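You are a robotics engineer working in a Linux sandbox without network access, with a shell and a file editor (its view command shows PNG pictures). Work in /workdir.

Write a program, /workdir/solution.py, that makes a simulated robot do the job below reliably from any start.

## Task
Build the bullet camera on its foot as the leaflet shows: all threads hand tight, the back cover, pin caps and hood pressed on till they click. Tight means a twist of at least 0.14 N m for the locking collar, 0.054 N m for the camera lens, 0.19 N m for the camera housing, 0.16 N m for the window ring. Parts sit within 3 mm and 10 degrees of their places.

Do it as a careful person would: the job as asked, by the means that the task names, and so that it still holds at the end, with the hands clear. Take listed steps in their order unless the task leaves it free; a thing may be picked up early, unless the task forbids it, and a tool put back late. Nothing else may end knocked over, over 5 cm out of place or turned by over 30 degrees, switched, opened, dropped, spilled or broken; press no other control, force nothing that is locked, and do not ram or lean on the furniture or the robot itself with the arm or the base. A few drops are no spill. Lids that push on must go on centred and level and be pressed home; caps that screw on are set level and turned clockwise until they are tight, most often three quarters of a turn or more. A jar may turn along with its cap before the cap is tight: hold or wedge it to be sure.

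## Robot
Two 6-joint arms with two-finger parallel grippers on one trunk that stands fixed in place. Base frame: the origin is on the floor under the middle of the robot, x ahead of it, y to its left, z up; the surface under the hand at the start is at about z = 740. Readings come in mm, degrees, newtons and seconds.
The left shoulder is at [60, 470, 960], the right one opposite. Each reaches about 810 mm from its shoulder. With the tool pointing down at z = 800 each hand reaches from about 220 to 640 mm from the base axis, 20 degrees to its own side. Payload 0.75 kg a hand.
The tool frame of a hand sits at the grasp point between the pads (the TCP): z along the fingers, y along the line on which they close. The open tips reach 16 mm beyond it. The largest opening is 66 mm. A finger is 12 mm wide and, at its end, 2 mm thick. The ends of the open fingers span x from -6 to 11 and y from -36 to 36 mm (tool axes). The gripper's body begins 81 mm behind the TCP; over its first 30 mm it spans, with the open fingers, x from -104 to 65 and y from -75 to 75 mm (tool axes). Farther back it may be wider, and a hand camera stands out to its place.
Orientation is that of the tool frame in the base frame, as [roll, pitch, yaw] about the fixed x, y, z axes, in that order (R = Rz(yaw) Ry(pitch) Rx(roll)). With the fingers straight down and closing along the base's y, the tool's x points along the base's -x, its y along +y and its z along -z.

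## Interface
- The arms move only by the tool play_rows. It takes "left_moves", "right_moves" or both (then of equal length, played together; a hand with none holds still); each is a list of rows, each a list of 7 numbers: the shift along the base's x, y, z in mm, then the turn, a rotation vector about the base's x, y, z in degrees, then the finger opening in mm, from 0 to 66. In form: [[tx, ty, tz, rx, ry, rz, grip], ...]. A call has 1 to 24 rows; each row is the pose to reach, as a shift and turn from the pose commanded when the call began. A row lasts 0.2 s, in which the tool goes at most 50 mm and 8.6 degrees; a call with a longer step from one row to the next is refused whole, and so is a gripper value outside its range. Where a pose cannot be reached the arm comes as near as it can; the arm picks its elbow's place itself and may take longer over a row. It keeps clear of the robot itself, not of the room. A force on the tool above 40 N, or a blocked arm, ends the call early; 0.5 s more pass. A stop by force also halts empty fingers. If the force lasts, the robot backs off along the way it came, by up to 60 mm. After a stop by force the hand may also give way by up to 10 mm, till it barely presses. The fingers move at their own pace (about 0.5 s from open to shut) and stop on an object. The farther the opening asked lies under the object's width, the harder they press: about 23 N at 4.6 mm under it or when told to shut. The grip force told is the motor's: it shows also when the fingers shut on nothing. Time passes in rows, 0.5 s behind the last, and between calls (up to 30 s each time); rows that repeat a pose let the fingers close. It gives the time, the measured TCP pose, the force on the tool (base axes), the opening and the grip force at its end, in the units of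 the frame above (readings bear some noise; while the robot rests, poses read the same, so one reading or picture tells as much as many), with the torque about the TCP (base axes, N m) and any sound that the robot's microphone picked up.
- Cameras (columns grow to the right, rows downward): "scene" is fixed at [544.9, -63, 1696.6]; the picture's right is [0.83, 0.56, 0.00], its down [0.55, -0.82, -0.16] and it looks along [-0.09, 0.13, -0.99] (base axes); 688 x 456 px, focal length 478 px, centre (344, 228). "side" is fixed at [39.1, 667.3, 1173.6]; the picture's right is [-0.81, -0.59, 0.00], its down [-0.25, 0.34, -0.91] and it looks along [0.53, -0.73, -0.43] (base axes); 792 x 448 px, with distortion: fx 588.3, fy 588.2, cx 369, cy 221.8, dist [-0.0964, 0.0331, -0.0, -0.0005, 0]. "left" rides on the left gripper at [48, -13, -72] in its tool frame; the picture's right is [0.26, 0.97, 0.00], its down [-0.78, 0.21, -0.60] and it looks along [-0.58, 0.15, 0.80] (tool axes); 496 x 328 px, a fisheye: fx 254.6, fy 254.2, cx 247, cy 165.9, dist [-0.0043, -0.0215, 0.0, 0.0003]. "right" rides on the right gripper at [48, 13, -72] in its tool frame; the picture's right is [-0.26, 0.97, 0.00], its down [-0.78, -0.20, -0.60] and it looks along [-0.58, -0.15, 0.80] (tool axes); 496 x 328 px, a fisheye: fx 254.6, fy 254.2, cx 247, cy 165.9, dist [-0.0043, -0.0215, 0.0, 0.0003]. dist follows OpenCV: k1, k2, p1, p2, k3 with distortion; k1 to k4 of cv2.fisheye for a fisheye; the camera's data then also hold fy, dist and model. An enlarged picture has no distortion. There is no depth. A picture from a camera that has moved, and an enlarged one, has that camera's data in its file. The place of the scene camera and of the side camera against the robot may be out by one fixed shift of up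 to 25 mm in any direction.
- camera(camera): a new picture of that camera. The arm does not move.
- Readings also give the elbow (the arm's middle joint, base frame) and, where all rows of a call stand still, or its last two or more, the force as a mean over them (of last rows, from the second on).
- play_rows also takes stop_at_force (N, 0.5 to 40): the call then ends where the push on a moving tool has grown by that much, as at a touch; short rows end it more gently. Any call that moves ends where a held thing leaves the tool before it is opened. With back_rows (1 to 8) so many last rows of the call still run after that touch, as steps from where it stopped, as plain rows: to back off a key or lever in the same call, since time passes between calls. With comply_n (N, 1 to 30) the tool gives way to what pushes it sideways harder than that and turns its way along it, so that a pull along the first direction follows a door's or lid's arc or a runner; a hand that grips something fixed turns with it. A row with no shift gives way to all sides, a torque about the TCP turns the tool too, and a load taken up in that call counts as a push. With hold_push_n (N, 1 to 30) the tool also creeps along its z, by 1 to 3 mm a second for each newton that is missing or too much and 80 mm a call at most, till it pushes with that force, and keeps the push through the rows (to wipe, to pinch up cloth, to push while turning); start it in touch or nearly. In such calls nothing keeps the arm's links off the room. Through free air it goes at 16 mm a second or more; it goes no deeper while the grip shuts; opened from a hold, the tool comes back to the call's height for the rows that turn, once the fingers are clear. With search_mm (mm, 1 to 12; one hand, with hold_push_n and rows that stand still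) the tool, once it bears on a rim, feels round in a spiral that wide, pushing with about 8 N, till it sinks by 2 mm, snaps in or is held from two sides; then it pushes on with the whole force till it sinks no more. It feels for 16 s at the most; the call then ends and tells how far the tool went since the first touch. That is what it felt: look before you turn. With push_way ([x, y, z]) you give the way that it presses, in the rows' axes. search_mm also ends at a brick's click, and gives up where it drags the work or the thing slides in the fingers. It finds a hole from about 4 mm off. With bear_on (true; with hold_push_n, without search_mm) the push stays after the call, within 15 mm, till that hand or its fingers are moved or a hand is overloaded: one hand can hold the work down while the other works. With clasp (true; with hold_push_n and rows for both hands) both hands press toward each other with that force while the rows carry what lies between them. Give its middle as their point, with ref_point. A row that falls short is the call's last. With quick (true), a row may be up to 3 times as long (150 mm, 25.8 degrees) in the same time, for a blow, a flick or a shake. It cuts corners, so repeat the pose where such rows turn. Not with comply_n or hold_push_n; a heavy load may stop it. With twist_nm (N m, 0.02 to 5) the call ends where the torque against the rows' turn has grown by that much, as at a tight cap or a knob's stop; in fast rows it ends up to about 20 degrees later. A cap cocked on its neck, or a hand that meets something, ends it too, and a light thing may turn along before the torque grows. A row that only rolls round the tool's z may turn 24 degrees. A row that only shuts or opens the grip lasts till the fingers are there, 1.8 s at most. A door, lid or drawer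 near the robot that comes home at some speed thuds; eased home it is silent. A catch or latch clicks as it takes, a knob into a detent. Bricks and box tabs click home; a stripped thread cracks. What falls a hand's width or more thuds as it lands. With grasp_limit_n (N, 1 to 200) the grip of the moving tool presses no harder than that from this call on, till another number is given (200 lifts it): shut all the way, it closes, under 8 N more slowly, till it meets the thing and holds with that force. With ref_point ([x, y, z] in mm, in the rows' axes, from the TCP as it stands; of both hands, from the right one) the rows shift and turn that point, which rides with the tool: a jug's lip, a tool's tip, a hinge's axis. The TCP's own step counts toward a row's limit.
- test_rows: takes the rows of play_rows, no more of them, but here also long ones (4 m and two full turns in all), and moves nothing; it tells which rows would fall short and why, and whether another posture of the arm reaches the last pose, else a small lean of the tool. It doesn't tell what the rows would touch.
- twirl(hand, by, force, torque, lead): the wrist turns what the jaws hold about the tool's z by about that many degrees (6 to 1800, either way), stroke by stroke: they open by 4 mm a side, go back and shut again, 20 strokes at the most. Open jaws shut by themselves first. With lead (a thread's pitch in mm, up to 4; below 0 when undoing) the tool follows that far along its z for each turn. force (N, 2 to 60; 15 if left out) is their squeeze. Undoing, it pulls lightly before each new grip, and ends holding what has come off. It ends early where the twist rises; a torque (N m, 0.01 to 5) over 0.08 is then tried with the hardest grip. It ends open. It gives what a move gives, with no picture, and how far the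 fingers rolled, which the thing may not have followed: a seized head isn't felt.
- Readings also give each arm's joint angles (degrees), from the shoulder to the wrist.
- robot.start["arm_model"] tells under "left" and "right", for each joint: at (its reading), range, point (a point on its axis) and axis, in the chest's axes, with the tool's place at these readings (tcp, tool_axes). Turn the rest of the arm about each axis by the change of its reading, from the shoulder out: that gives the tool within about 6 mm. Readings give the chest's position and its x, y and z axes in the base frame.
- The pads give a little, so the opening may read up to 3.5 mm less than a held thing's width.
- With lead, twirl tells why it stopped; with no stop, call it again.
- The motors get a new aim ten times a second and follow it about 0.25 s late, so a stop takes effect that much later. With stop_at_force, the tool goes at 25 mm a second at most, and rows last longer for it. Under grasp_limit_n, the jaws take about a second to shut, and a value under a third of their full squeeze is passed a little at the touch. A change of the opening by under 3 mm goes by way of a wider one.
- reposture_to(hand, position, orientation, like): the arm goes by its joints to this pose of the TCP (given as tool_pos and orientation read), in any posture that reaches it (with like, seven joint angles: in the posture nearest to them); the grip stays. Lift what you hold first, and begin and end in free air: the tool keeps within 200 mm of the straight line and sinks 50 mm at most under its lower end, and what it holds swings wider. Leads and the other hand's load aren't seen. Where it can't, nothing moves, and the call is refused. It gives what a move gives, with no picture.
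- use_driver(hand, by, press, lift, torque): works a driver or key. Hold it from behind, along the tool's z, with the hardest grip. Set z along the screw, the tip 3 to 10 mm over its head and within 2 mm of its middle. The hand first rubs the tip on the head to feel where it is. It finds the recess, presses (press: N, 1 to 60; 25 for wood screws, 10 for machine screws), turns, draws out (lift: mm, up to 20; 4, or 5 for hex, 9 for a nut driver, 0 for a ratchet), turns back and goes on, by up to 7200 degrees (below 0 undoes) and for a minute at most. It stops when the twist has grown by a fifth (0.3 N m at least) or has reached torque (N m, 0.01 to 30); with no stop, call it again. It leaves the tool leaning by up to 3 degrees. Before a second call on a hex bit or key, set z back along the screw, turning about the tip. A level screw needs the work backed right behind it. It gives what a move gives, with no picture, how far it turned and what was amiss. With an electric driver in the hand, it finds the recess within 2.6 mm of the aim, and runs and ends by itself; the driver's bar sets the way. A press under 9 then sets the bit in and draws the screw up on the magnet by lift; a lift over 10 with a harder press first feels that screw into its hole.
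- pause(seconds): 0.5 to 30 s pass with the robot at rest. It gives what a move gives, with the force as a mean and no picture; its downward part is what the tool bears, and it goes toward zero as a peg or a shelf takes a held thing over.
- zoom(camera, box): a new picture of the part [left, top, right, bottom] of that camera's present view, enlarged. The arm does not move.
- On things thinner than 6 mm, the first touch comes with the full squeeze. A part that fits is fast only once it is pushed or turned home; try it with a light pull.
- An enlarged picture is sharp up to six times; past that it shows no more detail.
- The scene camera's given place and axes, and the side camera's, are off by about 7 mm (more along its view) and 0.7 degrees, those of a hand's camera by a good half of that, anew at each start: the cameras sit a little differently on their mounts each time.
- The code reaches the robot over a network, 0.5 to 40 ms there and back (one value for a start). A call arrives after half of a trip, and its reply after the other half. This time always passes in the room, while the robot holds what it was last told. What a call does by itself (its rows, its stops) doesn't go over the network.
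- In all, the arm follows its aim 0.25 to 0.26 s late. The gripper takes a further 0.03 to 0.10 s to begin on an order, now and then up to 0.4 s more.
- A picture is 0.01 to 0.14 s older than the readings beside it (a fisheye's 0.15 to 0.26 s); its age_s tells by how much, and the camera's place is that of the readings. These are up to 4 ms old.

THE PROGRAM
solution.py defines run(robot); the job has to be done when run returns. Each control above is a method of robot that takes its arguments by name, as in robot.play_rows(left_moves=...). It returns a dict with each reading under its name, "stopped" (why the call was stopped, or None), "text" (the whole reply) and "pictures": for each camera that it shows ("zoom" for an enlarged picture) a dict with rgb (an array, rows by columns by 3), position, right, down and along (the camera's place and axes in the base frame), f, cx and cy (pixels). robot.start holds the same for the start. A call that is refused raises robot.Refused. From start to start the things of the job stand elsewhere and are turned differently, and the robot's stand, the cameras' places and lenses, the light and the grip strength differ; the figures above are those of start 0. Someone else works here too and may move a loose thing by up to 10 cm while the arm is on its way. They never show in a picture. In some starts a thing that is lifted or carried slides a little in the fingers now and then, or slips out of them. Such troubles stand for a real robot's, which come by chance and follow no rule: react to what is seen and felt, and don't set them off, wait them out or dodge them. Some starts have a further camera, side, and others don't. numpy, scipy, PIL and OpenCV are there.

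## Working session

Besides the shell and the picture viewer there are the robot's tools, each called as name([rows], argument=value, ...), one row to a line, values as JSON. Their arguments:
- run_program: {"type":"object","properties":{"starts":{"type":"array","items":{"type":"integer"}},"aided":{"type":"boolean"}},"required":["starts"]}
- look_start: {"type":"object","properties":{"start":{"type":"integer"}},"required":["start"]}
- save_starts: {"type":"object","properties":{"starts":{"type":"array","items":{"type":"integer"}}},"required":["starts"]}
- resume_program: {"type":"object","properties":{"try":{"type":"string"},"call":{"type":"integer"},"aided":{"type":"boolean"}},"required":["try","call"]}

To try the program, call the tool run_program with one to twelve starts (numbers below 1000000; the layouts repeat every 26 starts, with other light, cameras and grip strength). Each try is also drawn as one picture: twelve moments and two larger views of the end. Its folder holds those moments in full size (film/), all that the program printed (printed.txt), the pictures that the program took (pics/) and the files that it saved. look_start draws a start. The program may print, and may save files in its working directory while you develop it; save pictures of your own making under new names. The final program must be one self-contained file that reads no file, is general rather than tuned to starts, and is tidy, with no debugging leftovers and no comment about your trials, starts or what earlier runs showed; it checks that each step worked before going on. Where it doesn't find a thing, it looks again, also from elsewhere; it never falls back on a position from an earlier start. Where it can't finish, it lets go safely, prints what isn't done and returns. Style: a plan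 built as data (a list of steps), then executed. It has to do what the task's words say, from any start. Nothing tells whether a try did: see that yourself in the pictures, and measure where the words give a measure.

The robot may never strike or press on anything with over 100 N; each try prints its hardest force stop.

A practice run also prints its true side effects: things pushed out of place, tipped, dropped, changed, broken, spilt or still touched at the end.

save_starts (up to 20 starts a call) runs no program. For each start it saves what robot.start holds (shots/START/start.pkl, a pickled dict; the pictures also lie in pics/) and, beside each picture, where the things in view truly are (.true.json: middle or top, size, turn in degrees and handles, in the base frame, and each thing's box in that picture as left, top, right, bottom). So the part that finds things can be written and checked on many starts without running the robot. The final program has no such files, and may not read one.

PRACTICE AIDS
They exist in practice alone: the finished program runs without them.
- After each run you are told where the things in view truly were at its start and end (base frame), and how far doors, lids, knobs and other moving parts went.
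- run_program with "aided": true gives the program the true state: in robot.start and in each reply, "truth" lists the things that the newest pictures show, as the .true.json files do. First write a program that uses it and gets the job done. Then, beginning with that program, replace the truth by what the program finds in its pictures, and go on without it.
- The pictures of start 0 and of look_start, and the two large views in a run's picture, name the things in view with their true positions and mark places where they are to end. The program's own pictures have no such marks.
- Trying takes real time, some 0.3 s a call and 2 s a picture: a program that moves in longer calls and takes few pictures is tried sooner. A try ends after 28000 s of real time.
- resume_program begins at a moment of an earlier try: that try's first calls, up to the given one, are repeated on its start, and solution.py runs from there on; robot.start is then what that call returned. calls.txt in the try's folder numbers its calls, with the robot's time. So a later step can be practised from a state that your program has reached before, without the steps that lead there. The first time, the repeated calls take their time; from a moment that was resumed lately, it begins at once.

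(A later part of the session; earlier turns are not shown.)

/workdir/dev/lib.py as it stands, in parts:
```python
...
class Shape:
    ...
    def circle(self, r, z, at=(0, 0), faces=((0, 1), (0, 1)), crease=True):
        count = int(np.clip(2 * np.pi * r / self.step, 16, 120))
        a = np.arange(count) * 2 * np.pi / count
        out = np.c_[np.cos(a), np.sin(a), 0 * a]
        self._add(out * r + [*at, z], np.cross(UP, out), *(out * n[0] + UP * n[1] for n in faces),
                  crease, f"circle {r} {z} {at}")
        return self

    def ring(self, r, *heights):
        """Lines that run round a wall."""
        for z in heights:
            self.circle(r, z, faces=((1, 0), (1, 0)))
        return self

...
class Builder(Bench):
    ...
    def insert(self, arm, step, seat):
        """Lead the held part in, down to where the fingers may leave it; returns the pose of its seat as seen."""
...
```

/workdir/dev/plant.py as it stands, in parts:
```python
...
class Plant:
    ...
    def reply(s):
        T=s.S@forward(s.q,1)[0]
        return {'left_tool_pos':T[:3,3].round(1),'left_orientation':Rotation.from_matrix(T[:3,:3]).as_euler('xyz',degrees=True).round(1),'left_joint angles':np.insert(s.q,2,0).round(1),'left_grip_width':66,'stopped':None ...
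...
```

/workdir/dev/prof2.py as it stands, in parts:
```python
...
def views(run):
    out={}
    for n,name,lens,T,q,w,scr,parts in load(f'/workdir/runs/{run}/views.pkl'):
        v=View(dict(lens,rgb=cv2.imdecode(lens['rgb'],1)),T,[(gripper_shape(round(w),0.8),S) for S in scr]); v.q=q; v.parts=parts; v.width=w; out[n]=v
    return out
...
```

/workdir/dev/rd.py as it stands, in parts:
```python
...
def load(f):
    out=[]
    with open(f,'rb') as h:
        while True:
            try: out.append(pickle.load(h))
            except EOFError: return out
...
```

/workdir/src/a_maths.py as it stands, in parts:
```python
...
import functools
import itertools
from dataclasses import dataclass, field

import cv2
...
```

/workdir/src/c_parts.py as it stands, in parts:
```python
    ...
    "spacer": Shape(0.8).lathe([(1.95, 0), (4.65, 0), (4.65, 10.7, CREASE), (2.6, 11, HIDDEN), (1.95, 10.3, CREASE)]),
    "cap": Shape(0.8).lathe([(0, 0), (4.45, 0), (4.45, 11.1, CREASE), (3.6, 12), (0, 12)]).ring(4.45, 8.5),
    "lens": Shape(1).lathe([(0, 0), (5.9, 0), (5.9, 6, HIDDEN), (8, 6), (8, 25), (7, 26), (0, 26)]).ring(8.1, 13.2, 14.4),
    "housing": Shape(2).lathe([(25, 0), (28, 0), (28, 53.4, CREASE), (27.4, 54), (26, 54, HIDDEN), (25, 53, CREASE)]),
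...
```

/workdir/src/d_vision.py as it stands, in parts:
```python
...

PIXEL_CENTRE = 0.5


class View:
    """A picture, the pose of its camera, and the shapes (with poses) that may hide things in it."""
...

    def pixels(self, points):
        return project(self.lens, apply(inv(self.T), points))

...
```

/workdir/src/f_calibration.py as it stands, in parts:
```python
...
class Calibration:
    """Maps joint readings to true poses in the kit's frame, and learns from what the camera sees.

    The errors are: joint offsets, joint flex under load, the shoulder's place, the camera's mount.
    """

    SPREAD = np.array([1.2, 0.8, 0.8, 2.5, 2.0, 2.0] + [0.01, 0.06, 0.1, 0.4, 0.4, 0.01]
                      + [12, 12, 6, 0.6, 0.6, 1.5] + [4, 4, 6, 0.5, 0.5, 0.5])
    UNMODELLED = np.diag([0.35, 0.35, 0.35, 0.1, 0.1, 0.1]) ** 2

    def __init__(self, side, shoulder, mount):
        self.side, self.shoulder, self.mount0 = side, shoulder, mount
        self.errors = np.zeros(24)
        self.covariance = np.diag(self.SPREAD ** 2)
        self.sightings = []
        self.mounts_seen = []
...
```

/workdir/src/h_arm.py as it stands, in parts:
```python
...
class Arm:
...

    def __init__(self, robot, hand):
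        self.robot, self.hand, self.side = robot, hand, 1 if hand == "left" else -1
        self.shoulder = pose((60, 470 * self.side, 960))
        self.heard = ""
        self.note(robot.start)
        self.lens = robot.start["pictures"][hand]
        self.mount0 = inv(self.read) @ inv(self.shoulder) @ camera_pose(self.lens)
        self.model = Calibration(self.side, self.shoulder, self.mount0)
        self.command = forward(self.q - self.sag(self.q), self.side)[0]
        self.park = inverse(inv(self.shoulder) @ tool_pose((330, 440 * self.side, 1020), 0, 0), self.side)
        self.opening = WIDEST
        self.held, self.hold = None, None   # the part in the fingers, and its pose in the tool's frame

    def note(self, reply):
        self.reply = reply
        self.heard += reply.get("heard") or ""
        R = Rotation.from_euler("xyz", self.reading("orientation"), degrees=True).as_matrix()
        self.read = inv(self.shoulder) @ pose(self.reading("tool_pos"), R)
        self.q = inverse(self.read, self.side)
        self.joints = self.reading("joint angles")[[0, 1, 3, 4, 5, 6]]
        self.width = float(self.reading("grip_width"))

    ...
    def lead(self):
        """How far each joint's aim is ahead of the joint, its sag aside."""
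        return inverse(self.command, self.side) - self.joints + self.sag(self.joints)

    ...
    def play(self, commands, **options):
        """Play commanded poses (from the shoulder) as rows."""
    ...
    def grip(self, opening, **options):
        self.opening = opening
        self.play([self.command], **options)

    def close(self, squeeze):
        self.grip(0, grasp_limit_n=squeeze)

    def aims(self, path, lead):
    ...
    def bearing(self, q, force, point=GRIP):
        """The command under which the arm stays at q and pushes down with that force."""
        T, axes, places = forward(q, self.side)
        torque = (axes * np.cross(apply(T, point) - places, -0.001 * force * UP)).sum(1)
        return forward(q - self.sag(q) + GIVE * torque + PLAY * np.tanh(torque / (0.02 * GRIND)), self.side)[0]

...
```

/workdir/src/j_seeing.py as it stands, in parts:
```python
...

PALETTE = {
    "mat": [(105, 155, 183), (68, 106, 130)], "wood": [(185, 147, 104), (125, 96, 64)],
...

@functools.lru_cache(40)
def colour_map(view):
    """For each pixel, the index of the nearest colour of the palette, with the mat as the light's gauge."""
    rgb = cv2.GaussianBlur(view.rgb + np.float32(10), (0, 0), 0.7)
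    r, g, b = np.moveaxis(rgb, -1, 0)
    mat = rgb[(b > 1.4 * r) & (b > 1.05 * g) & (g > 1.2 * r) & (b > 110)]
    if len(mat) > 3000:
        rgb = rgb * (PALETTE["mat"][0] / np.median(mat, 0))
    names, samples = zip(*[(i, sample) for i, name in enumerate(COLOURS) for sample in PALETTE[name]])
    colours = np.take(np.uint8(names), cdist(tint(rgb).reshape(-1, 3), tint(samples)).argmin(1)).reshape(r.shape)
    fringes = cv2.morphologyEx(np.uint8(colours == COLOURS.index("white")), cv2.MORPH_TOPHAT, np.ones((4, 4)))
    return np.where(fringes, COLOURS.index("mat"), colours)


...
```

```bash
cd /workdir; cat src/l_fitting.py src/m_plan.py; cat dev/exp.py dev/x_base.py dev/x_c.py dev/x_s.py dev/build.py
```

```text
# ---------------------------------------------------------------- putting parts on

@dataclass(frozen=True)
class Step:
    """One part of the leaflet. Heights are those of the part's lowest face over the mat."""
    kind: str
    finish: str                             # "slide", "click" or "screw"
    seat: float
    entry: float                            # where it first has to be centred
    free: float                             # how far down the fingers bring it
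    onto: tuple                             # the parts by which it is centred
    slack: float = 0.6                      # how well, in mm
    at: tuple = (0, 0)
    pitch: float = 0.0
    twist: float = 0.0                      # N m at which it is tight
    squeeze: float = 0.0                    # N with which the fingers slip at about twice that twist


class Builder(Bench):
    """Puts the parts on, one by one."""

    def fitted(self, *kinds):
        return [p for p in self.parts if p.fitted and p.kind in kinds]

    def sight_stack(self, arm, step, point, size):
        """Look at a point near the foot with both hands; returns the pictures and the foot's pose for this arm."""
        own, side = views = [self.look_at(arm, point, size), self.other(arm).view(point, size + 6)]
        side.screens += own.screens
        side.slop = 2.5, 2.5
        parts, shape = self.fitted(*step.onto), Shape()
        for part in parts:
            shape.include(part.shape, inv(parts[-1].T) @ part.T)
        for search in (4, 10):
            found = fit(shape, views, parts[-1].T, (search / 3, search / 3, 0.8, 0.4, 0.4, 1), search, self.screens(*parts))
            if found.share > 0.6:
                break
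        side.T = pose(-found.shifts[1]) @ side.T
        own.slop = side.slop = 0.03, 1.2
        dbg("stack", shape, found, parts[-1].T, views)
        if found.share < 0.4:
            raise Trouble("the camera's body is not where it was")
        seen = found.T @ inv(parts[-1].T) @ self.site
        site = pose((*seen[:2, 3], 0)) @ turn(z=yaw_of(seen))
        for part in self.parts:
            if part.fitted:
                part.T = site @ inv(self.site) @ part.T
        self.site = site
        return views, seen

    def sight_placed(self, arm, step, part, search):
        """Look at a part that rests on the camera; returns the foot's pose, and the part's pose on the foot."""
        relative = inv(self.site) @ part.T
        views, foot = self.sight_stack(arm, step, part.middle - UP * 10, 48)
        part.T = foot @ relative
        turning = 2 if KINDS[part.kind].symmetry else 0.01
        found = self.measure(part, views, (0.8, 0.8, 2, 2, 2, turning), search)
        dbg("placed", part.kind, found, part.T, views)
        if found.share < 0.4:
            raise Trouble(f"the {part.kind} is not where it was put")
        part.T = self.site @ inv(foot) @ found.T
        return foot, inv(foot) @ found.T

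    def fetch(self, step, part):
        """Get the part into a hand that can put it on; returns the arm and the part's seat on the foot."""
        seat = self.site @ pose((*step.at, step.seat))
        low = lift(step.free - step.seat) @ seat
        for _ in range(8):
            finish = hold_costs(self.arms, step.kind, low, self.terrain(part), step.entry - step.free + 20,
                                opening_for(step.kind, 4))
            finish[:, TILTS < 15] = np.inf
            leg, direct = self.plan(part, seat, finish)
            if self.pick(part, leg):
                if direct:
                    return leg.arm, inv(self.site) @ leg.goal
                self.set_down(leg.arm, leg.goal)
        raise Trouble(f"the {step.kind} could not be brought into a fit grasp")

    def hover(self, arm, step, seat):
        """Hold the part level over its entry; returns the pose of its seat as seen."""
        part, goal = arm.held, self.site @ seat
        for _ in range(4):
            self.travel(arm, lift(step.entry - step.seat + 12) @ goal @ inv(arm.hold))
            self.watch(arm, [arm.T, goal @ inv(arm.hold)])
            views, foot = self.sight_stack(arm, step, goal[:3, 3] + UP * (step.entry - step.seat), 32 + 0.4 * length(part.kind))
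            self.measure_held(arm, views)
            goal = foot @ seat
            if norm(gap(part.T, goal)[3:]) < 1.8 + 0.4 * _:
                break
        return goal

    def insert(self, arm, step, seat):
        """Lead the held part in, down to where the fingers may leave it; returns the pose of its seat as seen."""
        part = arm.held
        for _ in range(7):
            goal = self.hover(arm, step, seat)
            point, entry = arm.hold[:3, 3], goal[:3, 3] + UP * (step.entry - step.seat)
            arm.settle(entry + 7 * UP, point, across=1.5, band=(-3, 6), tries=5)
            arm.settle(entry + 3 * UP, point, across=step.slack, band=(-1.5, 1.5))
            left = arm.lower(goal[:3, 3] + UP * (step.free - step.seat), point, sweep=1.2, tries=8)
            views, foot = self.sight_stack(arm, step, apply(arm.T, point), 48)
            self.measure_held(arm, views)
            off = gap(foot @ seat, part.T)
            dbg("inserted", left, off)
            if off[2] < min(step.free + 2.5, step.entry - 0.4) - step.seat and norm(off[:2]) < 2.5 and norm(off[3:5]) < 7:
                return foot @ seat
            arm.glide(lift(step.entry - step.seat - off[2] + 8) @ arm.T)
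        raise Trouble(f"the {step.kind} does not go in")

    def click(self, arm, goal):
        """Press the held part straight down till it is heard to catch."""
        point = arm.hold[:3, 3]
        for force in (3, 6, 9, 12, 16, 20, 24):
            if "snap" not in arm.heard:
                q = arm.model.joints(pose(arm.miss(goal[:3, 3], point) * (1, 1, 0)) @ arm.T)
                arm.play([arm.bearing(q, force)] * 3)
                dbg("press", force, -arm.miss(goal[:3, 3], point), arm.reading("force"), arm.heard)
        arm.play([arm.bearing(arm.q, 0)] * 2)

    def stroke_plan(self, part, step):
        """The arm, the tilt and the range of yaw for the longest strokes round the part."""
        terrain, options = self.terrain(part), []
        poses = pose(self.site[:3, 3]) @ lift(step.seat + KINDS[part.kind].height) @ TURNS
        for arm, (tilt, row) in itertools.product(self.arms, zip(TILTS, poses)):
            if 10 <= tilt <= 45:
                costs = np.maximum(strain(arm, row), strain(arm, lift(step.free - step.seat) @ row))
                fine = costs < 4.5
                fine[fine] = terrain.room(row[fine], opening_for(part.kind, 8)) > 0
                for first, count in itertools.product(np.flatnonzero(fine), range(4, 13)):
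                    span = (first - np.arange(count + 1)) % len(YAWS)
                    if fine[span].all():
                        worth = count - costs[span].mean() - (tilt / 25) ** 2
                        options.append((worth, arm, tilt, YAWS[first], YAWS[first] - 10 * count))
        if not options:
            raise Trouble(f"no hand can turn the {part.kind}")
        return max(options, key=lambda option: option[0])[1:]

    def screw(self, part, step):
        """Turn the part in strokes till it sinks no more and the fingers slip on it."""
        arm, tilt, first, last = self.stroke_plan(part, step)
        dbg("strokes", arm.hand, tilt, first, last)
        kind, heights, trims = KINDS[part.kind], [], np.zeros((2, 3))
        yaws = np.linspace(first, last, (first - last) // 7 + 2)

        def arc(point, trim, way):
            shares = np.linspace(0, 1, len(yaws))[:, None]
            poses = [pose(point + shift) @ grasp_pose(0, yaw, tilt) for yaw, shift in zip(yaws[::way], shares * trim)]
            return list(arm.model.joints(np.array(poses[1:])))

        arm.opening = opening_for(part.kind, 9)
        self.travel(arm, pose(part.T[:3, 3]) @ grasp_pose(kind.height + 3, first, tilt))
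        self.watch(arm, [pose(part.T[:3, 3]) @ grasp_pose(kind.height, yaw, tilt) for yaw in yaws])
        while len(heights) < 3 or heights[-3] - heights[-1] > step.pitch * (first - last) / 500:
            foot, placed = self.sight_placed(arm, step, part, 2)
            heights.append(placed[2, 3])
            part.T = self.site @ lift(placed[2, 3])
            point = apply(foot @ placed, UP * kind.height)
            dbg("arrived", -arm.miss(point), trims[1])
            if len(heights) > 1:
                trims[1] += 0.5 * np.clip(arm.miss(point), -3, 3)
            if len(heights) > 60 or not arm.settle(point, across=1.3, band=(-1.2, 1.2)):
                raise Trouble(f"the fingers cannot turn the {part.kind}")
            arm.close(step.squeeze)
            if abs(arm.width - kind.width) > 3.5:
                raise Trouble(f"the fingers missed the {part.kind}")
            arm.play(arm.aims(arc(point, trims[0] - UP, 1), np.clip(arm.lead, -PLAY, PLAY))[0])
            dbg("stroke", len(heights), heights[-1], arm.width, -arm.miss(point), arm.reading("moment"), part)
            trims[0] = np.clip(trims[0] + 0.5 * arm.miss(point) * (1, 1, 0), -4, 4)
            arm.grip(opening_for(part.kind, 9))
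            arm.follow(arc(point, trims[1], -1), pace=1.2)
        arm.glide(within_reach(arm, lift(length(part.kind) - kind.height + 15) @ arm.T))
        if abs(heights[-1] - step.seat) > 1.5:
            raise Trouble(f"the {part.kind} does not run down its thread")

    def put_on(self, step, part):
        arm, seat = self.fetch(step, part)
        arm.heard = ""
        goal = self.insert(arm, step, seat)
        if step.finish == "click":
            self.click(arm, goal)
        self.let_go(arm, 8, 14)
        part.T = self.site @ seat @ lift(step.free - step.seat if step.finish == "screw" else 0)
        _, placed = self.sight_placed(arm, step, part, 4)
        if step.finish == "screw":
            self.screw(part, step)
        elif norm(gap(placed, seat)[:3]) > 2.5:
            raise Trouble(f"the {part.kind} is not down on its seat")
        part.T, part.fitted = self.site @ seat, True
# ---------------------------------------------------------------- the job

BODY = ("foot", "collar", "cover")
PLAN = [
    Step("collar", "screw", seat=30, entry=42, free=36, onto=("foot",), slack=0.4, pitch=1.5, twist=0.14, squeeze=19),
    Step("cover", "click", seat=26, entry=42, free=28, onto=("foot", "collar"), slack=0.3),
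    Step("seal", "slide", seat=56, entry=67, free=60.5, onto=BODY),
    Step("power", "slide", seat=67, entry=102, free=75, onto=BODY),
    Step("spacer", "slide", seat=68.6, entry=102, free=86, onto=BODY, at=PINS[0]),
    Step("spacer", "slide", seat=68.6, entry=102, free=86, onto=BODY, at=PINS[1]),
    Step("sensor", "slide", seat=79.6, entry=102, free=83, onto=BODY),
    Step("spacer", "slide", seat=81.2, entry=102, free=90, onto=BODY, at=PINS[0]),
    Step("spacer", "slide", seat=81.2, entry=102, free=90, onto=BODY, at=PINS[1]),
    Step("lens", "screw", seat=83.6, entry=89.6, free=86.5, onto=("sensor",), slack=0.3, pitch=1, twist=0.054, squeeze=14),
    Step("infrared", "slide", seat=92.2, entry=109.6, free=95, onto=BODY, slack=0.5),
    Step("cap", "click", seat=93.8, entry=102, free=96, onto=BODY, at=PINS[0], slack=0.5),
    Step("cap", "click", seat=93.8, entry=102, free=96, onto=BODY, at=PINS[1], slack=0.5),
    Step("housing", "screw", seat=60.4, entry=106, free=64.3, onto=BODY, slack=0.8, pitch=1.5, twist=0.19, squeeze=14),
    Step("window", "screw", seat=108.7, entry=114.4, free=112.3, onto=("housing",), slack=0.4, pitch=1.5, twist=0.16, squeeze=12),
    Step("hood", "click", seat=98.4, entry=124.7, free=101.5, onto=("housing", "window"), slack=0.4),
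]


# ---- dev helpers
import pickle,sys,time,traceback
np.set_printoptions(linewidth=200,suppress=True,precision=2)
G={}
NAME={'sealing ring':'seal','power board':'power','sensor board':'sensor','infrared board':'infrared','short spacer':'spacer','locking collar':'collar','back cover':'cover','camera lens':'lens','pin cap':'cap','camera housing':'housing','window ring':'window','sun hood':'hood'}
def log(*a):
    with open('log.txt','a') as f: print(*[round(float(x),2) if isinstance(x,float) else x for x in a],file=f)
_n=[0]
def snap(view,items,name='',others=()):
    im=np.ascontiguousarray(view.rgb.copy())
    for k,(s,T) in enumerate(items):
        p,t,g=view.edges_of(s,T,[o for j,o in enumerate(items) if j!=k]+list(others))
        if not len(p): continue
        u,n=view.normals(apply(T,p),t@T[:3,:3].T); o,c=view.offsets(u,n,2)
        for q,oo,cc in zip(u,o,c):
            cv2.circle(im,(int(round(q[0]*8)),int(round(q[1]*8))),5,(0,255,0) if cc>0 and abs(oo)<1.3 else (255,0,255),-1,cv2.LINE_AA,3)
    if not hasattr(view,'num'):
        _n[0]+=1; view.num=_n[0]; view.name=name
        with open('views.pkl','ab') as f: pickle.dump((_n[0],name,dict(view.lens,rgb=cv2.imencode('.jpg',view.rgb,[1,97])[1]),view.T,getattr(view,'q',None),getattr(view,'width',None),[T for s,T in view.screens],[(p.kind,p.T,p.fitted) for p in G['b'].parts] if 'b' in G else []),f)
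    cv2.imwrite(f'v{view.num:03d}_{view.name}.jpg',im[...,::-1],[1,90])
    return view.num
def truth_of(reply,K):
    out=[]
    for t in reply.get('truth',[]):
        if t['name'] in NAME:
            n=NAME[t['name']]; out.append((n,pose(np.array(t['centre'])-K-UP*t['size'][2]/2)@turn(z=t['yaw']+90),t['tilt']))
    return out
def tru(kind,near):
    b=G['b']; L=[(norm(T[:3,3]-near),'%.0f %.0f %.1f y%.0f t%d'%(*T[:3,3],yaw_of(T),t)) for n,T,t in truth_of(b.robot.last,b.K) if n==kind]
    return 'TRUE '+min(L)[1] if L else ''
def dbg(tag,*a):
    b=G.get('b')
    if a and isinstance(a[-1],list) and a[-1] and isinstance(a[-1][0],View):
        what,f,T,views=a; shape=SHAPES[what] if isinstance(what,str) else what; ns=[]
        for view,sh in zip(views,f.shifts):
            view.items=getattr(view,'items',[])+[(shape,f.T if tag=='stack' else pose(sh)@f.T)]; ns.append(snap(view,view.items,tag))
        log(f'{tag} v{ns[0]}',what if isinstance(what,str) else '','%.2f/%d'%(f.share,f.count),gap(T,f.T).round(1),'at',f.T[:3,3].round(1),'tilt %.1f'%angle(f.T[:3,2],UP),tru(what,f.T[:3,3]) if isinstance(what,str) else f.shifts[-1].round(1))
    elif tag=='plan':
        k,c,l=a; log('plan',k,'direct',c,'best',l.cost,l.arm.hand,'lean %.0f'%angle(l.tool[:3,2],-UP),'goal',l.goal[:3,3],'yaw %.0f'%yaw_of(l.goal),'t',b.robot.last.get('time'))
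    else: log(tag,*[tru(x.kind,x.T[:3,3]) if isinstance(x,Part) else x for x in a])
def kit_origin(robot):
    return np.array([t for t in robot.start['truth'] if t['name']=='sensor board'][0]['centre'])-[395,255,763]+[530,20,750.]
class Spy:
    def __init__(s,robot): s.r=robot; s.start=s.last=robot.start; s.Refused=robot.Refused; s.n=0
    def __getattr__(s,name):
        def call(**kw):
            r=getattr(s.r,name)(**kw); s.n+=1; s.last={**s.last,**r}
            if r.get('heard'): log('HEARD',r['heard'])
            if r.get('stopped'): log('STOPPED',r['stopped'])
            with open('calls.pkl','ab') as f: pickle.dump((s.n,name,kw,{k:v for k,v in r.items() if k not in('pictures','text')}),f)
            return r
        return call
def _ck():
    import types
    m=types.ModuleType('ck'); sys.modules['ck']=m
    for n,c in list(globals().items()):
        if isinstance(c,type) and c.__module__ in(__name__,'ck'):
            c.__module__='ck'; setattr(m,n,c)
def save(b,tag):
    _ck(); r=b.robot; b.calls=r.n; b.robot=None
    for a in b.arms: a.robot=None
    pickle.dump(b,open(f'ck_{tag}.pkl','wb')); b.robot=r
    for a in b.arms: a.robot=r
    log('CHECKPOINT',tag,'call',r.n,'t',r.last.get('time'))
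def restore(robot,f):
    _ck(); b=pickle.load(open('/workdir/runs/'+f,'rb')); b.robot=robot; robot.n=getattr(b,'calls',0); G['b']=b
    for a in b.arms: a.robot=robot; a.heard=''
    b.site=getattr(b,'site',pose())
    return b
def run(robot):
    try: run2(Spy(robot))
    except Exception: log(traceback.format_exc())
def sight(arm,first=False,name=''):
    v=arm.view(); C=v.T; doubt=arm.model.doubt(v.q); best=None
    for roll in ((0,-2.5,2.5,-5,5) if first else (0,)):
        v.T=C@turn(z=roll)
        f=locate(v,W,doubt*4,40 if first else 8,(10,8,6,5,4,3,2.5,2,2))
        if best is None or f.share>best.share: best=f
        if f.share>.75: break
    if best.share>.5: arm.model.learn(v.q,best.T,best.weight)
    log('sight',arm.hand,best.share,best.count,gap(C,best.T)); v.T=best.T; snap(v,[(W,pose())],'sight')
W=Shape().include(SHAPES['kit'],pose()).include(SHAPES['foot'],pose())
for n,at in STANDS.items(): W.include(SHAPES[n],pose(at))
def go(arm,T,**kw): return arm.follow([arm.model.joints(T)],**kw)
def need_tilt(arm,p,dyaw=0,j3=32,rise=35):
    for t in range(0,60,2):
        if all(arm.model.joints(pose(p)@lift(z)@grasp_pose(0,heading(arm,p)+s*dyaw,t))[2]>j3 for z in (0,rise) for s in (-1,1)): return t
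def calib(a):
    s=a.side
    for i,(p,yaw,tilt,g) in enumerate([((-190,s*110,190),-s*10,0,66),((-120,s*120,150),-s*55,0,40),((-130,s*20,140),-s*10,15,66),((-40,s*170,130),-s*70,15,66),((-10,s*10,130),-s*45,None,66)]):
        a.opening=g
        if tilt is None: tilt=need_tilt(a,p); yaw=heading(a,p)
        go(a,tool_pose(p,yaw,tilt)); a.shift(np.zeros(3))
        if i<2: f=a.sight_fingers(); log('fingers',f.share,a.model.errors[18:])
        sight(a,i<2)
    log('errors',a.model.errors); a.follow([a.park])
def setup(robot):
    K=kit_origin(robot); b=Builder(robot); b.K=K; G['b']=b
    for a in b.arms: a.model=Calibration(a.side,pose(-K)@a.shoulder,a.mount0); a.follow([a.park])
    for a in b.arms: calib(a)
    tr=robot.camera(camera='scene')
    b.parts=[Part('foot',pose(),True)]
    for n,T,t in truth_of(tr,K):
        if t<5: b.parts.append(Part(n,T))
        else: log('tilted',n,T[:3,3],t)
    return b
import os
START=int(os.getcwd().split('start')[-1])
A=[1,2,13,14,15]; B=[1,3,4,5,6,7,8,9,10,11,12]; C=[1,6,9,10]
SUB={2:A,9:A,16:A,21:B,22:B,25:B,5:B}
def run2(robot):
    b=setup(robot)
    for i in SUB[START]:
        save(b,f's{i}'); step=PLAN[i]; log('=====',i,step.kind)
        c=[p for p in b.parts if p.kind==step.kind and not p.fitted]
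        part=min(c,key=lambda p:norm(p.T[:2,3]-np.multiply(step.at,8)-(-100,0)))
        try: b.put_on(step,part)
        except Trouble as e:
            log('TROUBLE',e)
            if any(a.held for a in b.arms) or norm(part.T[:2,3])>25: raise
            part.fitted=True
    save(b,'end')
W=Shape().include(SHAPES['kit'],pose()).include(SHAPES['foot'],pose())
for n,at in STANDS.items(): W.include(SHAPES[n],pose(at))
OUT=[]; TR={}
def keep(v,name,b):
    OUT.append((name,dict(v.lens,rgb=cv2.imencode('.png',v.rgb)[1]),v.T,getattr(v,'q',None),getattr(v,'width',None),[T for s,T in v.screens],b.robot.last.get('truth')))
def sight(b,arm,first=False):
    v=arm.view(); C=v.T; doubt=arm.model.doubt(v.q); best=None
    for roll in ((0,-2.5,2.5,-5,5) if first else (0,)):
        v.T=C@turn(z=roll)
        f=locate(v,W,doubt*4,60 if first else 12,(10,8,6,5,4,3,2.5,2,2))
        if best is None or f.share>best.share: best=f
        if f.share>.75: break
    if best.share>.5: arm.model.learn(v.q,best.T,best.weight)
    log('sight',arm.hand,best.share,best.count,gap(C,best.T)); v.T=best.T; keep(v,arm.hand,b); return v
def need_tilt(arm,p,j3=32,rise=35):
    for t in range(0,60,2):
        if all(arm.model.joints(pose(p)@lift(z)@grasp_pose(0,heading(arm,p),t))[2]>j3 for z in (0,rise)): return t
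LOOKS=[((-200,110,190),-10,0,66),((-120,120,150),-55,0,40),((-210,290,190),0,0,66),((-50,300,170),-10,0,66),((-130,20,140),-10,15,66),((-40,170,130),-70,15,66),((-10,10,130),-45,None,66)]
def run2(robot):
    b=Builder(robot); G['b']=b; b.K=Kt=kit_origin(robot)
    for a in b.arms: a.follow([a.model.joints(tool_pose((320,240*a.side,1000),-20*a.side,0))])
    vs=[]
    for a in b.arms: a.shift(np.zeros(3)); vs.append(a.view()); keep(vs[-1],'first',b)
    p=robot.camera(camera='scene')['pictures']['scene']; vs.append(View(p,camera_pose(p))); keep(vs[-1],'first',b)
    K=find_mat(vs); log('kit',K[:3,3]-Kt,yaw_of(K))
    for a in b.arms: a.model=Calibration(a.side,inv(K)@a.shoulder,a.mount0); a.model.SPREAD=a.model.SPREAD.copy(); a.model.SPREAD[12:14]=25; a.model.SPREAD[17]=3; a.model.learn(); a.follow([a.park])
    for a in b.arms:
        s=a.side
        for i,(p,yaw,tilt,g) in enumerate(LOOKS):
            a.opening=g; p=np.multiply(p,(1,s,1)); yaw*=s
            if tilt is None: tilt=need_tilt(a,p); yaw=heading(a,p)
            a.follow([a.model.joints(within_reach(a,tool_pose(p,yaw,tilt)))]); a.shift(np.zeros(3))
            if i<2: f=a.sight_fingers(); log('fingers',f.share,a.model.errors[18:])
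            v=sight(b,a,i<2)
            if i in(0,2,3):
                for box in([40,0,260,220],[236,0,456,220]):
                    pic=robot.zoom(camera=a.hand,box=box)['pictures']['zoom']; z=View(pic,v.T@inv(camera_pose(v.lens))@camera_pose(pic),v.screens); z.width=v.width; keep(z,a.hand+'zoom',b)
        log('errors',a.model.errors); a.follow([a.park])
    p=robot.camera(camera='scene')['pictures']['scene']; v=View(p,inv(K)@camera_pose(p)); keep(v,'scene',b)
    g=np.array([(x,y,z) for x in(-260,170) for y in(-400,400) for z in(0,60)]); g=np.vstack([np.linspace(a,c,9) for a in g for c in g])
    u=v.pixels(g); u=u[v.within(u)]; H,Wd=v.rgb.shape[:2]; w,h=Wd/3,H/3
    lo,hi=u.min(0),u.max(0); nx,ny=np.ceil((hi-lo-20)/(w-20,h-20)).astype(int)
    for x in np.linspace(lo[0],max(lo[0],hi[0]-w),nx):
        for y in np.linspace(lo[1],max(lo[1],hi[1]-h),ny):
            x,y=min(x,Wd-w-1),min(y,H-h-1)
            if ((u>(x+10,y+10))&(u<(x+w-10,y+h-10))).all(1).sum()>0:
                pic=robot.zoom(camera='scene',box=[float(t) for t in(x,y,x+w,y+h)])['pictures']['zoom']; keep(View(pic,inv(K)@camera_pose(pic)),'scenezoom',b)
    pickle.dump((OUT,K,Kt,[(a.model.base,a.shoulder) for a in b.arms]),open('survey.pkl','wb')); save(b,'end')
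import sys,glob,os
src=sorted(glob.glob('/workdir/src/*.py'))
def cat(files): return '\n\n'.join(open(f).read().rstrip()+'\n' for f in files)
lib=[f for f in src if not os.path.basename(f).startswith('z_')]
open('/workdir/dev/lib.py','w').write(cat(lib))
if len(sys.argv)>1:
    extra=[f for f in src if os.path.basename(f).startswith('z_')] if sys.argv[1]=='final' else sys.argv[1:]
    open('/workdir/solution.py','w').write(cat(lib+extra))
```

```bash
cd /workdir; cat dev/held1.py dev/sv.py dev/det2.py dev/rd.py dev/lg.sh; ls runs | tail -30; nproc; free -g; df -h /workdir | tail -1
```

```text
import sys,re; sys.path.insert(0,"/workdir/dev")
from prof2 import *
import lib,time,glob
lib.dbg=lambda *a: None
def cases():
    for d in sorted(glob.glob('/workdir/runs/03[12]_*')):
        V=views(d.split('/')[-1]); last=None
        for l in open(d+'/log.txt'):
            m=re.match(r'held v(\d+) (\w+) ([\d.]+)/(\d+) \[(.*?)\] at \[(.*?)\] tilt ([\d.]+) TRUE (\S+) (\S+) (\S+) y(\S+) t(\d+)',l)
            if m and last and last.startswith(f'stack v{m[1]} '):
                n=int(m[1]); own,side=V[n],V[n+1]; k=m[2]; G=own.screens[0][1]
                own.screens=[(gripper_shape(round(own.width+1),.6),G)]; side.screens=[(gripper_shape(66,.6),side.screens[0][1]),own.screens[0]]
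                own.slop=side.slop=.03,1.2
                T=min([T for kk,T,f in own.parts if kk==k and not f],key=lambda T:norm(T[:3,3]-G[:3,3]))
                others=[(SHAPES[kk],TT) for kk,TT,f in own.parts if f]
                yield d[-11:],n,k,[own,side],G,T,others,float(m[3]),np.array(m[6].split(),float),float(m[7]),np.array([m[8],m[9],m[10]],float),int(m[12])
            last=l
def held_pose(kind,views,T,pads,others):
    shape=SHAPES[kind]
    def settle(start):
        found=fit(shape,views,start,spread((1.5,.4,1.5,1,3,1),start,pads),0,others,reaches=(7,5,4,3,2.5,2))
        step=gap(inv(pads)@T@inv(T)@pads,inv(pads)@found.T@inv(T)@pads)
        return found.share-0.008*norm(step[:3])-0.003*norm(step[3:]),found
    best=settle(T)
    if best[0]<0.8:
        ticks=np.arange(-7,7.1,.7); slides=np.array(list(itertools.product(ticks,(-.6,0,.6),ticks))); slides=slides[norm(slides,axis=1)<8]
        options=[]
        for pivot in(0,-5,5,-10,10,-16,16,-23,23,-30,30):
            P=pads@turn(y=pivot)@inv(pads)@T
            options.append(match(kind,views,P[:3,:3],P[:3,3]+slides@pads[:3,:3].T,others,5,.004*norm(slides,axis=1)+.001*abs(pivot)))
        best=max([best]+[settle(P) for _,P in sorted(options,key=lambda o:-o[0])[:3]],key=lambda r:r[0])
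    return best[1]
if __name__=='__main__':
    out=[]; tt=0
    for d,n,k,vs,G,T,others,share,at,tilt,true,tt_ in cases():
        t=time.time(); f=held_pose(k,vs,T,G@pose(GRIP),others); tt+=time.time()-t; tl=angle(f.T[:3,2],UP)
        e=f.T[:3,3]-true; out.append((share,f.share,abs(tilt-tt_),abs(tl-tt_)))
        if f.share<.7 or abs(tl-tt_)>2.2 or abs(e).max()>2.2 or abs(tilt-tt_)>2.2: print(d,n,k,'old %.2f t%.0f'%(share,tilt),(at-true).round(1),'new %.2f/%d t%.0f'%(f.share,f.count,tl),e.round(1),'true t',tt_)
    print(len(out),np.mean(out,0),tt/len(out))
import sys,glob; sys.path.insert(0,"/workdir/dev")
from rd import *
NAME={'sealing ring':'seal','power board':'power','sensor board':'sensor','infrared board':'infrared','short spacer':'spacer','locking collar':'collar','back cover':'cover','camera lens':'lens','pin cap':'cap','camera housing':'housing','window ring':'window','sun hood':'hood'}
W=Shape().include(SHAPES['kit'],pose()).include(SHAPES['foot'],pose())
for n,at in STANDS.items(): W.include(SHAPES[n],pose(at))
STARTS=sorted(int(f.split('start')[1].split('/')[0]) for f in glob.glob('/workdir/runs/*/survey.pkl'))
def survey(s,verbose=False):
    OUT,K,Kt,bases=pickle.load(open(glob.glob(f'/workdir/runs/*_start{s}/survey.pkl')[-1],'rb')); vs=[]; tr=[]
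    for name,lens,T,q,w,scr,truth in OUT:
        for t in truth or []:
            c=np.array(t['centre'])-Kt
            if t['name'] in NAME and not any(k==NAME[t['name']] and norm(c-cc)<3 for k,cc,_,_ in tr): tr.append((NAME[t['name']],c,t['tilt'],t['yaw']+90))
        if name=='first': continue
        v=View(dict(lens,rgb=cv2.imdecode(lens['rgb'],1)),T,[(gripper_shape(round(w),0.8),S) for S in scr]); v.name=name; vs.append(v)
        if name=='scene':
            B=min(bases,key=lambda b:0); 
            K2=nudged(bases[0][1]@inv(bases[0][0]),0.5*gap(bases[0][1]@inv(bases[0][0]),bases[1][1]@inv(bases[1][0])))
            v.T=inv(K2)@camera_pose(lens); T0=v.T
            f=locate(v,W,np.diag([15,15,15,1,1,1])**2,60,(8,6,5,4,3,2.5,2,2)); v.T=f.T; fix=f.T@inv(camera_pose(lens))
            if verbose: print(s,'K2',(K2[:3,3]-Kt).round(),round(yaw_of(K2),1),'scene',round(f.share,2),f.count,gap(T0,f.T))
        if name=='scenezoom': v.T=fix@camera_pose(lens)
    return vs,tr
def warp(v,z=0,step=1.5,box=(-340,330,-560,560)):
    ys,xs=np.meshgrid(np.arange(box[3],box[2],-step),np.arange(box[1],box[0],-step))
    P=np.dstack([xs,ys,0*xs+z]); u=v.pixels(P); im=v.sample(v.rgb,u); im[~v.within(u)]=0
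    return im
import sys; sys.path.insert(0,"/workdir/dev")
from sv import *
import time,lib
lib.dbg=lambda *a: None
ims=[]; pal=np.array([PALETTE[c][0] for c in COLOURS],np.float32)
for s in [int(a) for a in sys.argv[1:]] or STARTS:
    vs,tr=survey(s); f=[v for v in vs if v.name in('left','right')]
    for v in f: v.slop=.4,.4
    t0=time.time(); parts=[Part('foot',pose(),True)]+[Part(k,pose(at)) for k,at in STANDS.items()]
    found,cl=find_parts(f,parts,[k for k in KINDS if k not in STANDS for _ in range(KINDS[k].count)]); out=[]
    for k,c,tl,y in tr:
        if k in STANDS: continue
        P=[p for p in found if p.kind==k and norm(p.middle-c)<12]
        if not P: out.append(f'MISS {k} {c} t{tl}'); continue
        p=P[0]; found.remove(p); parts.append(p); d=norm(p.middle-c); t=angle(p.T[:3,2],UP); dy=wrap(yaw_of(p.T)-y,360/KINDS[k].symmetry) if KINDS[k].symmetry else 0
        if d>3 or abs(t-tl)>5 or p.quality<.6 or abs(dy)>6: out.append(f'{k} q{p.quality:.2f} d{d:.0f} t{tl}/{t:.0f} y{dy:.0f}')
    out+=[f'FALSE {p.kind} q{p.quality:.2f} {p.middle.round()}' for p in found]
    print(s,'%.0fs'%(time.time()-t0),' | '.join(out),flush=True)
    im=colour_shares(f,5)@pal; im[cl]=im[cl]*.5+(128,0,128); ims.append(im[::-1,::-1].astype(np.uint8))
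ims+=[0*ims[0]]*(-len(ims)%3)
cv2.imwrite('/tmp/a.png',np.vstack([np.hstack(ims[i:i+3]) for i in range(0,len(ims),3)])[...,::-1])
import pickle,sys
sys.path.insert(0,'/workdir/dev')
from lib import *
np.set_printoptions(linewidth=200,suppress=True,precision=2)
def load(f):
    out=[]
    with open(f,'rb') as h:
        while True:
            try: out.append(pickle.load(h))
            except EOFError: return out
import lib as _lib
sys.modules['ck']=_lib
def ck(f): return pickle.load(open('/workdir/runs/'+f,'rb'))
#!/bin/bash
# lg.sh DIR FROM TO [filter-out regex] : compact log between steps
awk -v a="$2" -v b="$3" '/^=====/{on=($2>=a&&$2<b)} on' /workdir/runs/$1/log.txt | grep -v "${4:-^NONE}" | grep -v '^ *[~^]*$' | sed 's/  */ /g; s/\[ /[/g; s/ \]/]/g' | cut -c1-190
027_start9
028_start21
029_start9
030_start21
031_start16
031_start2
031_start21
031_start22
031_start25
031_start5
031_start9
032_start16
032_start2
032_start21
032_start22
032_start25
032_start5
032_start9
033_start26
033_start27
033_start29
033_start30
033_start32
033_start33
033_start34
033_start36
033_start37
033_start38
033_start39
033_start40
2
               total        used        free      shared  buff/cache   available
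Mem:               3           0           3           0           0           3
Swap:              0           0           0
/dev/vda        252G  3.5G   78G   5% /
```

View /workdir/start0/pics/000_side.png

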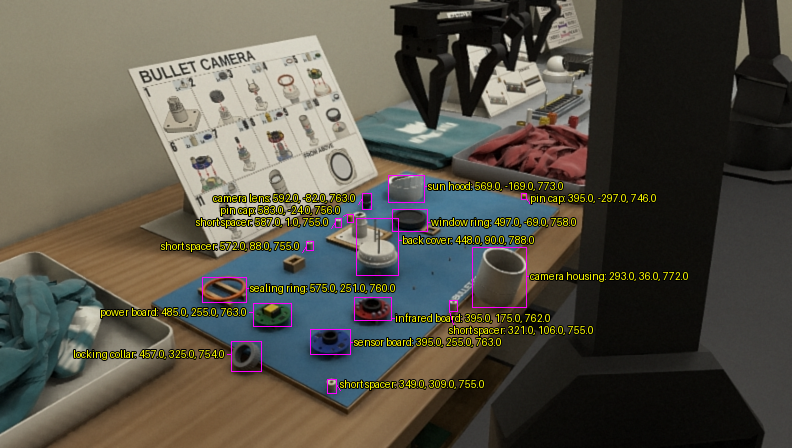

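```bash
cd /workdir
cp -r src /tmp/src_ctx7
python - <<'E'
import re
def sub(f,a,b,n=1):
    s=open(f).read(); assert a in s,(f,a); open(f,'w').write(s.replace(a,b) if n==0 else s.replace(a,b,n))
sub('src/f_calibration.py','[12, 12, 6, 0.6, 0.6, 1.5]','[25, 25, 6, 0.6, 0.6, 3]')
sub('src/c_parts.py','(3.6, 12), (0, 12)]).ring(4.45, 8.5)','(3.6, 12), (0, 12)]).ring(4.45, 8.5)\n    .circle(1.95, 0, faces=((0, -1), (0, -1)))')
# colours as a property of the view
s=open('src/j_seeing.py').read()
i=s.index('PALETTE = {'); j=s.index('GRID = ')
pal=s[i:j]; s=s[:i]+s[j:]; s=s.replace('colour_map(view)','view.colours'); open('src/j_seeing.py','w').write(s)
pal=pal.replace('@functools.lru_cache(40)\n','').replace('def colour_map(view)','def colour_map(rgb)').replace('view.rgb +','rgb +')
sub('src/d_vision.py','PIXEL_CENTRE = 0.5\n\n\n','PIXEL_CENTRE = 0.5\n'+pal)
sub('src/d_vision.py','    def pixels(self, points):','    @functools.cached_property\n    def colours(self):\n        return colour_map(self.rgb)\n\n    def pixels(self, points):')
sub('src/h_arm.py','def __init__(self, robot, hand):','def __init__(self, robot, hand, sounds):')
sub('src/h_arm.py','self.heard = ""','self.sounds = sounds')
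sub('src/h_arm.py','self.heard += reply.get("heard") or ""','self.sounds += re.findall("snap|pop", reply.get("heard") or "")')
sub('src/a_maths.py','import itertools\n','import itertools\nimport re\n')
sub('src/h_arm.py','''        self.grip(0, grasp_limit_n=squeeze)
''','''        """Shut the fingers; an arm that is still being pulled upwards would rise as they touch."""
        self.opening = 0
        self.play([self.command if self.lead[1] > 0 else self.bearing(self.q, 0.6)], grasp_limit_n=squeeze)
''')
E
python - <<'E'
import sys,glob; sys.path.insert(0,"/workdir/dev")
from rd import *
import collections
c=collections.Counter(); sz=collections.Counter()
for f in glob.glob('/workdir/runs/03[12]*/calls.pkl'):
    for n,name,kw,r in load(f):
        c[(r.get('heard'),r.get('stopped'))]+=1
print(c)
for v in load('/workdir/runs/032_start21/views.pkl')[:40]: sz[cv2.imdecode(v[2]['rgb'],1).shape]+=1
print(sz)
E
grep -h -B3 -A6 "HEARD pop" runs/032*/log.txt | cut -c1-150 | head -40
```

```text
Counter({(None, None): 4194, ('snap', None): 15, (None, 'stopped in row 6 (left hand): the force on the tool passed its limit at 40 N (the readings are from after the stop) (hand on the other arm); the commanded pose is now the measured one'): 1, (None, 'stopped in row 2 (left hand): the force on the tool passed its limit at 46 N (the readings are from after the stop); the commanded pose is now the measured one'): 1, (None, 'stopped in row 2 (right hand): the force on the tool passed its limit at 45 N (the readings are from after the stop); the commanded pose is now the measured one'): 1, (None, 'stopped in row 7 (left hand): the arm was blocked (hand on the other arm); the commanded pose is now the measured one'): 1, ('pop', None): 1})
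Counter({(328, 496, 3): 10, (496, 496, 3): 8})
press 20 [-1.55 -0.27  1.16] [-11.1   7.7  17.1] 
HEARD snap
press 24 [-1.37 -0.17  0.51] [-12.7   9.9  20.3] snap
HEARD pop
stack v134  0.90/417 [ 0.3 -1.   0.4 -0.1 -0.1  0.1] at [ 1.6 -0.9 26.4] tilt 0.2 [-2.5 -0.6  1.1]
placed v134 cap 0.82/141 [-0.1 -0.1  1.9 -0.9 -0.3  0. ] at [ 1.4 16.2 96.1] tilt 1.1 TRUE 1 17 96.0 y-142 t0
CHECKPOINT end call 674 t 711.9
```

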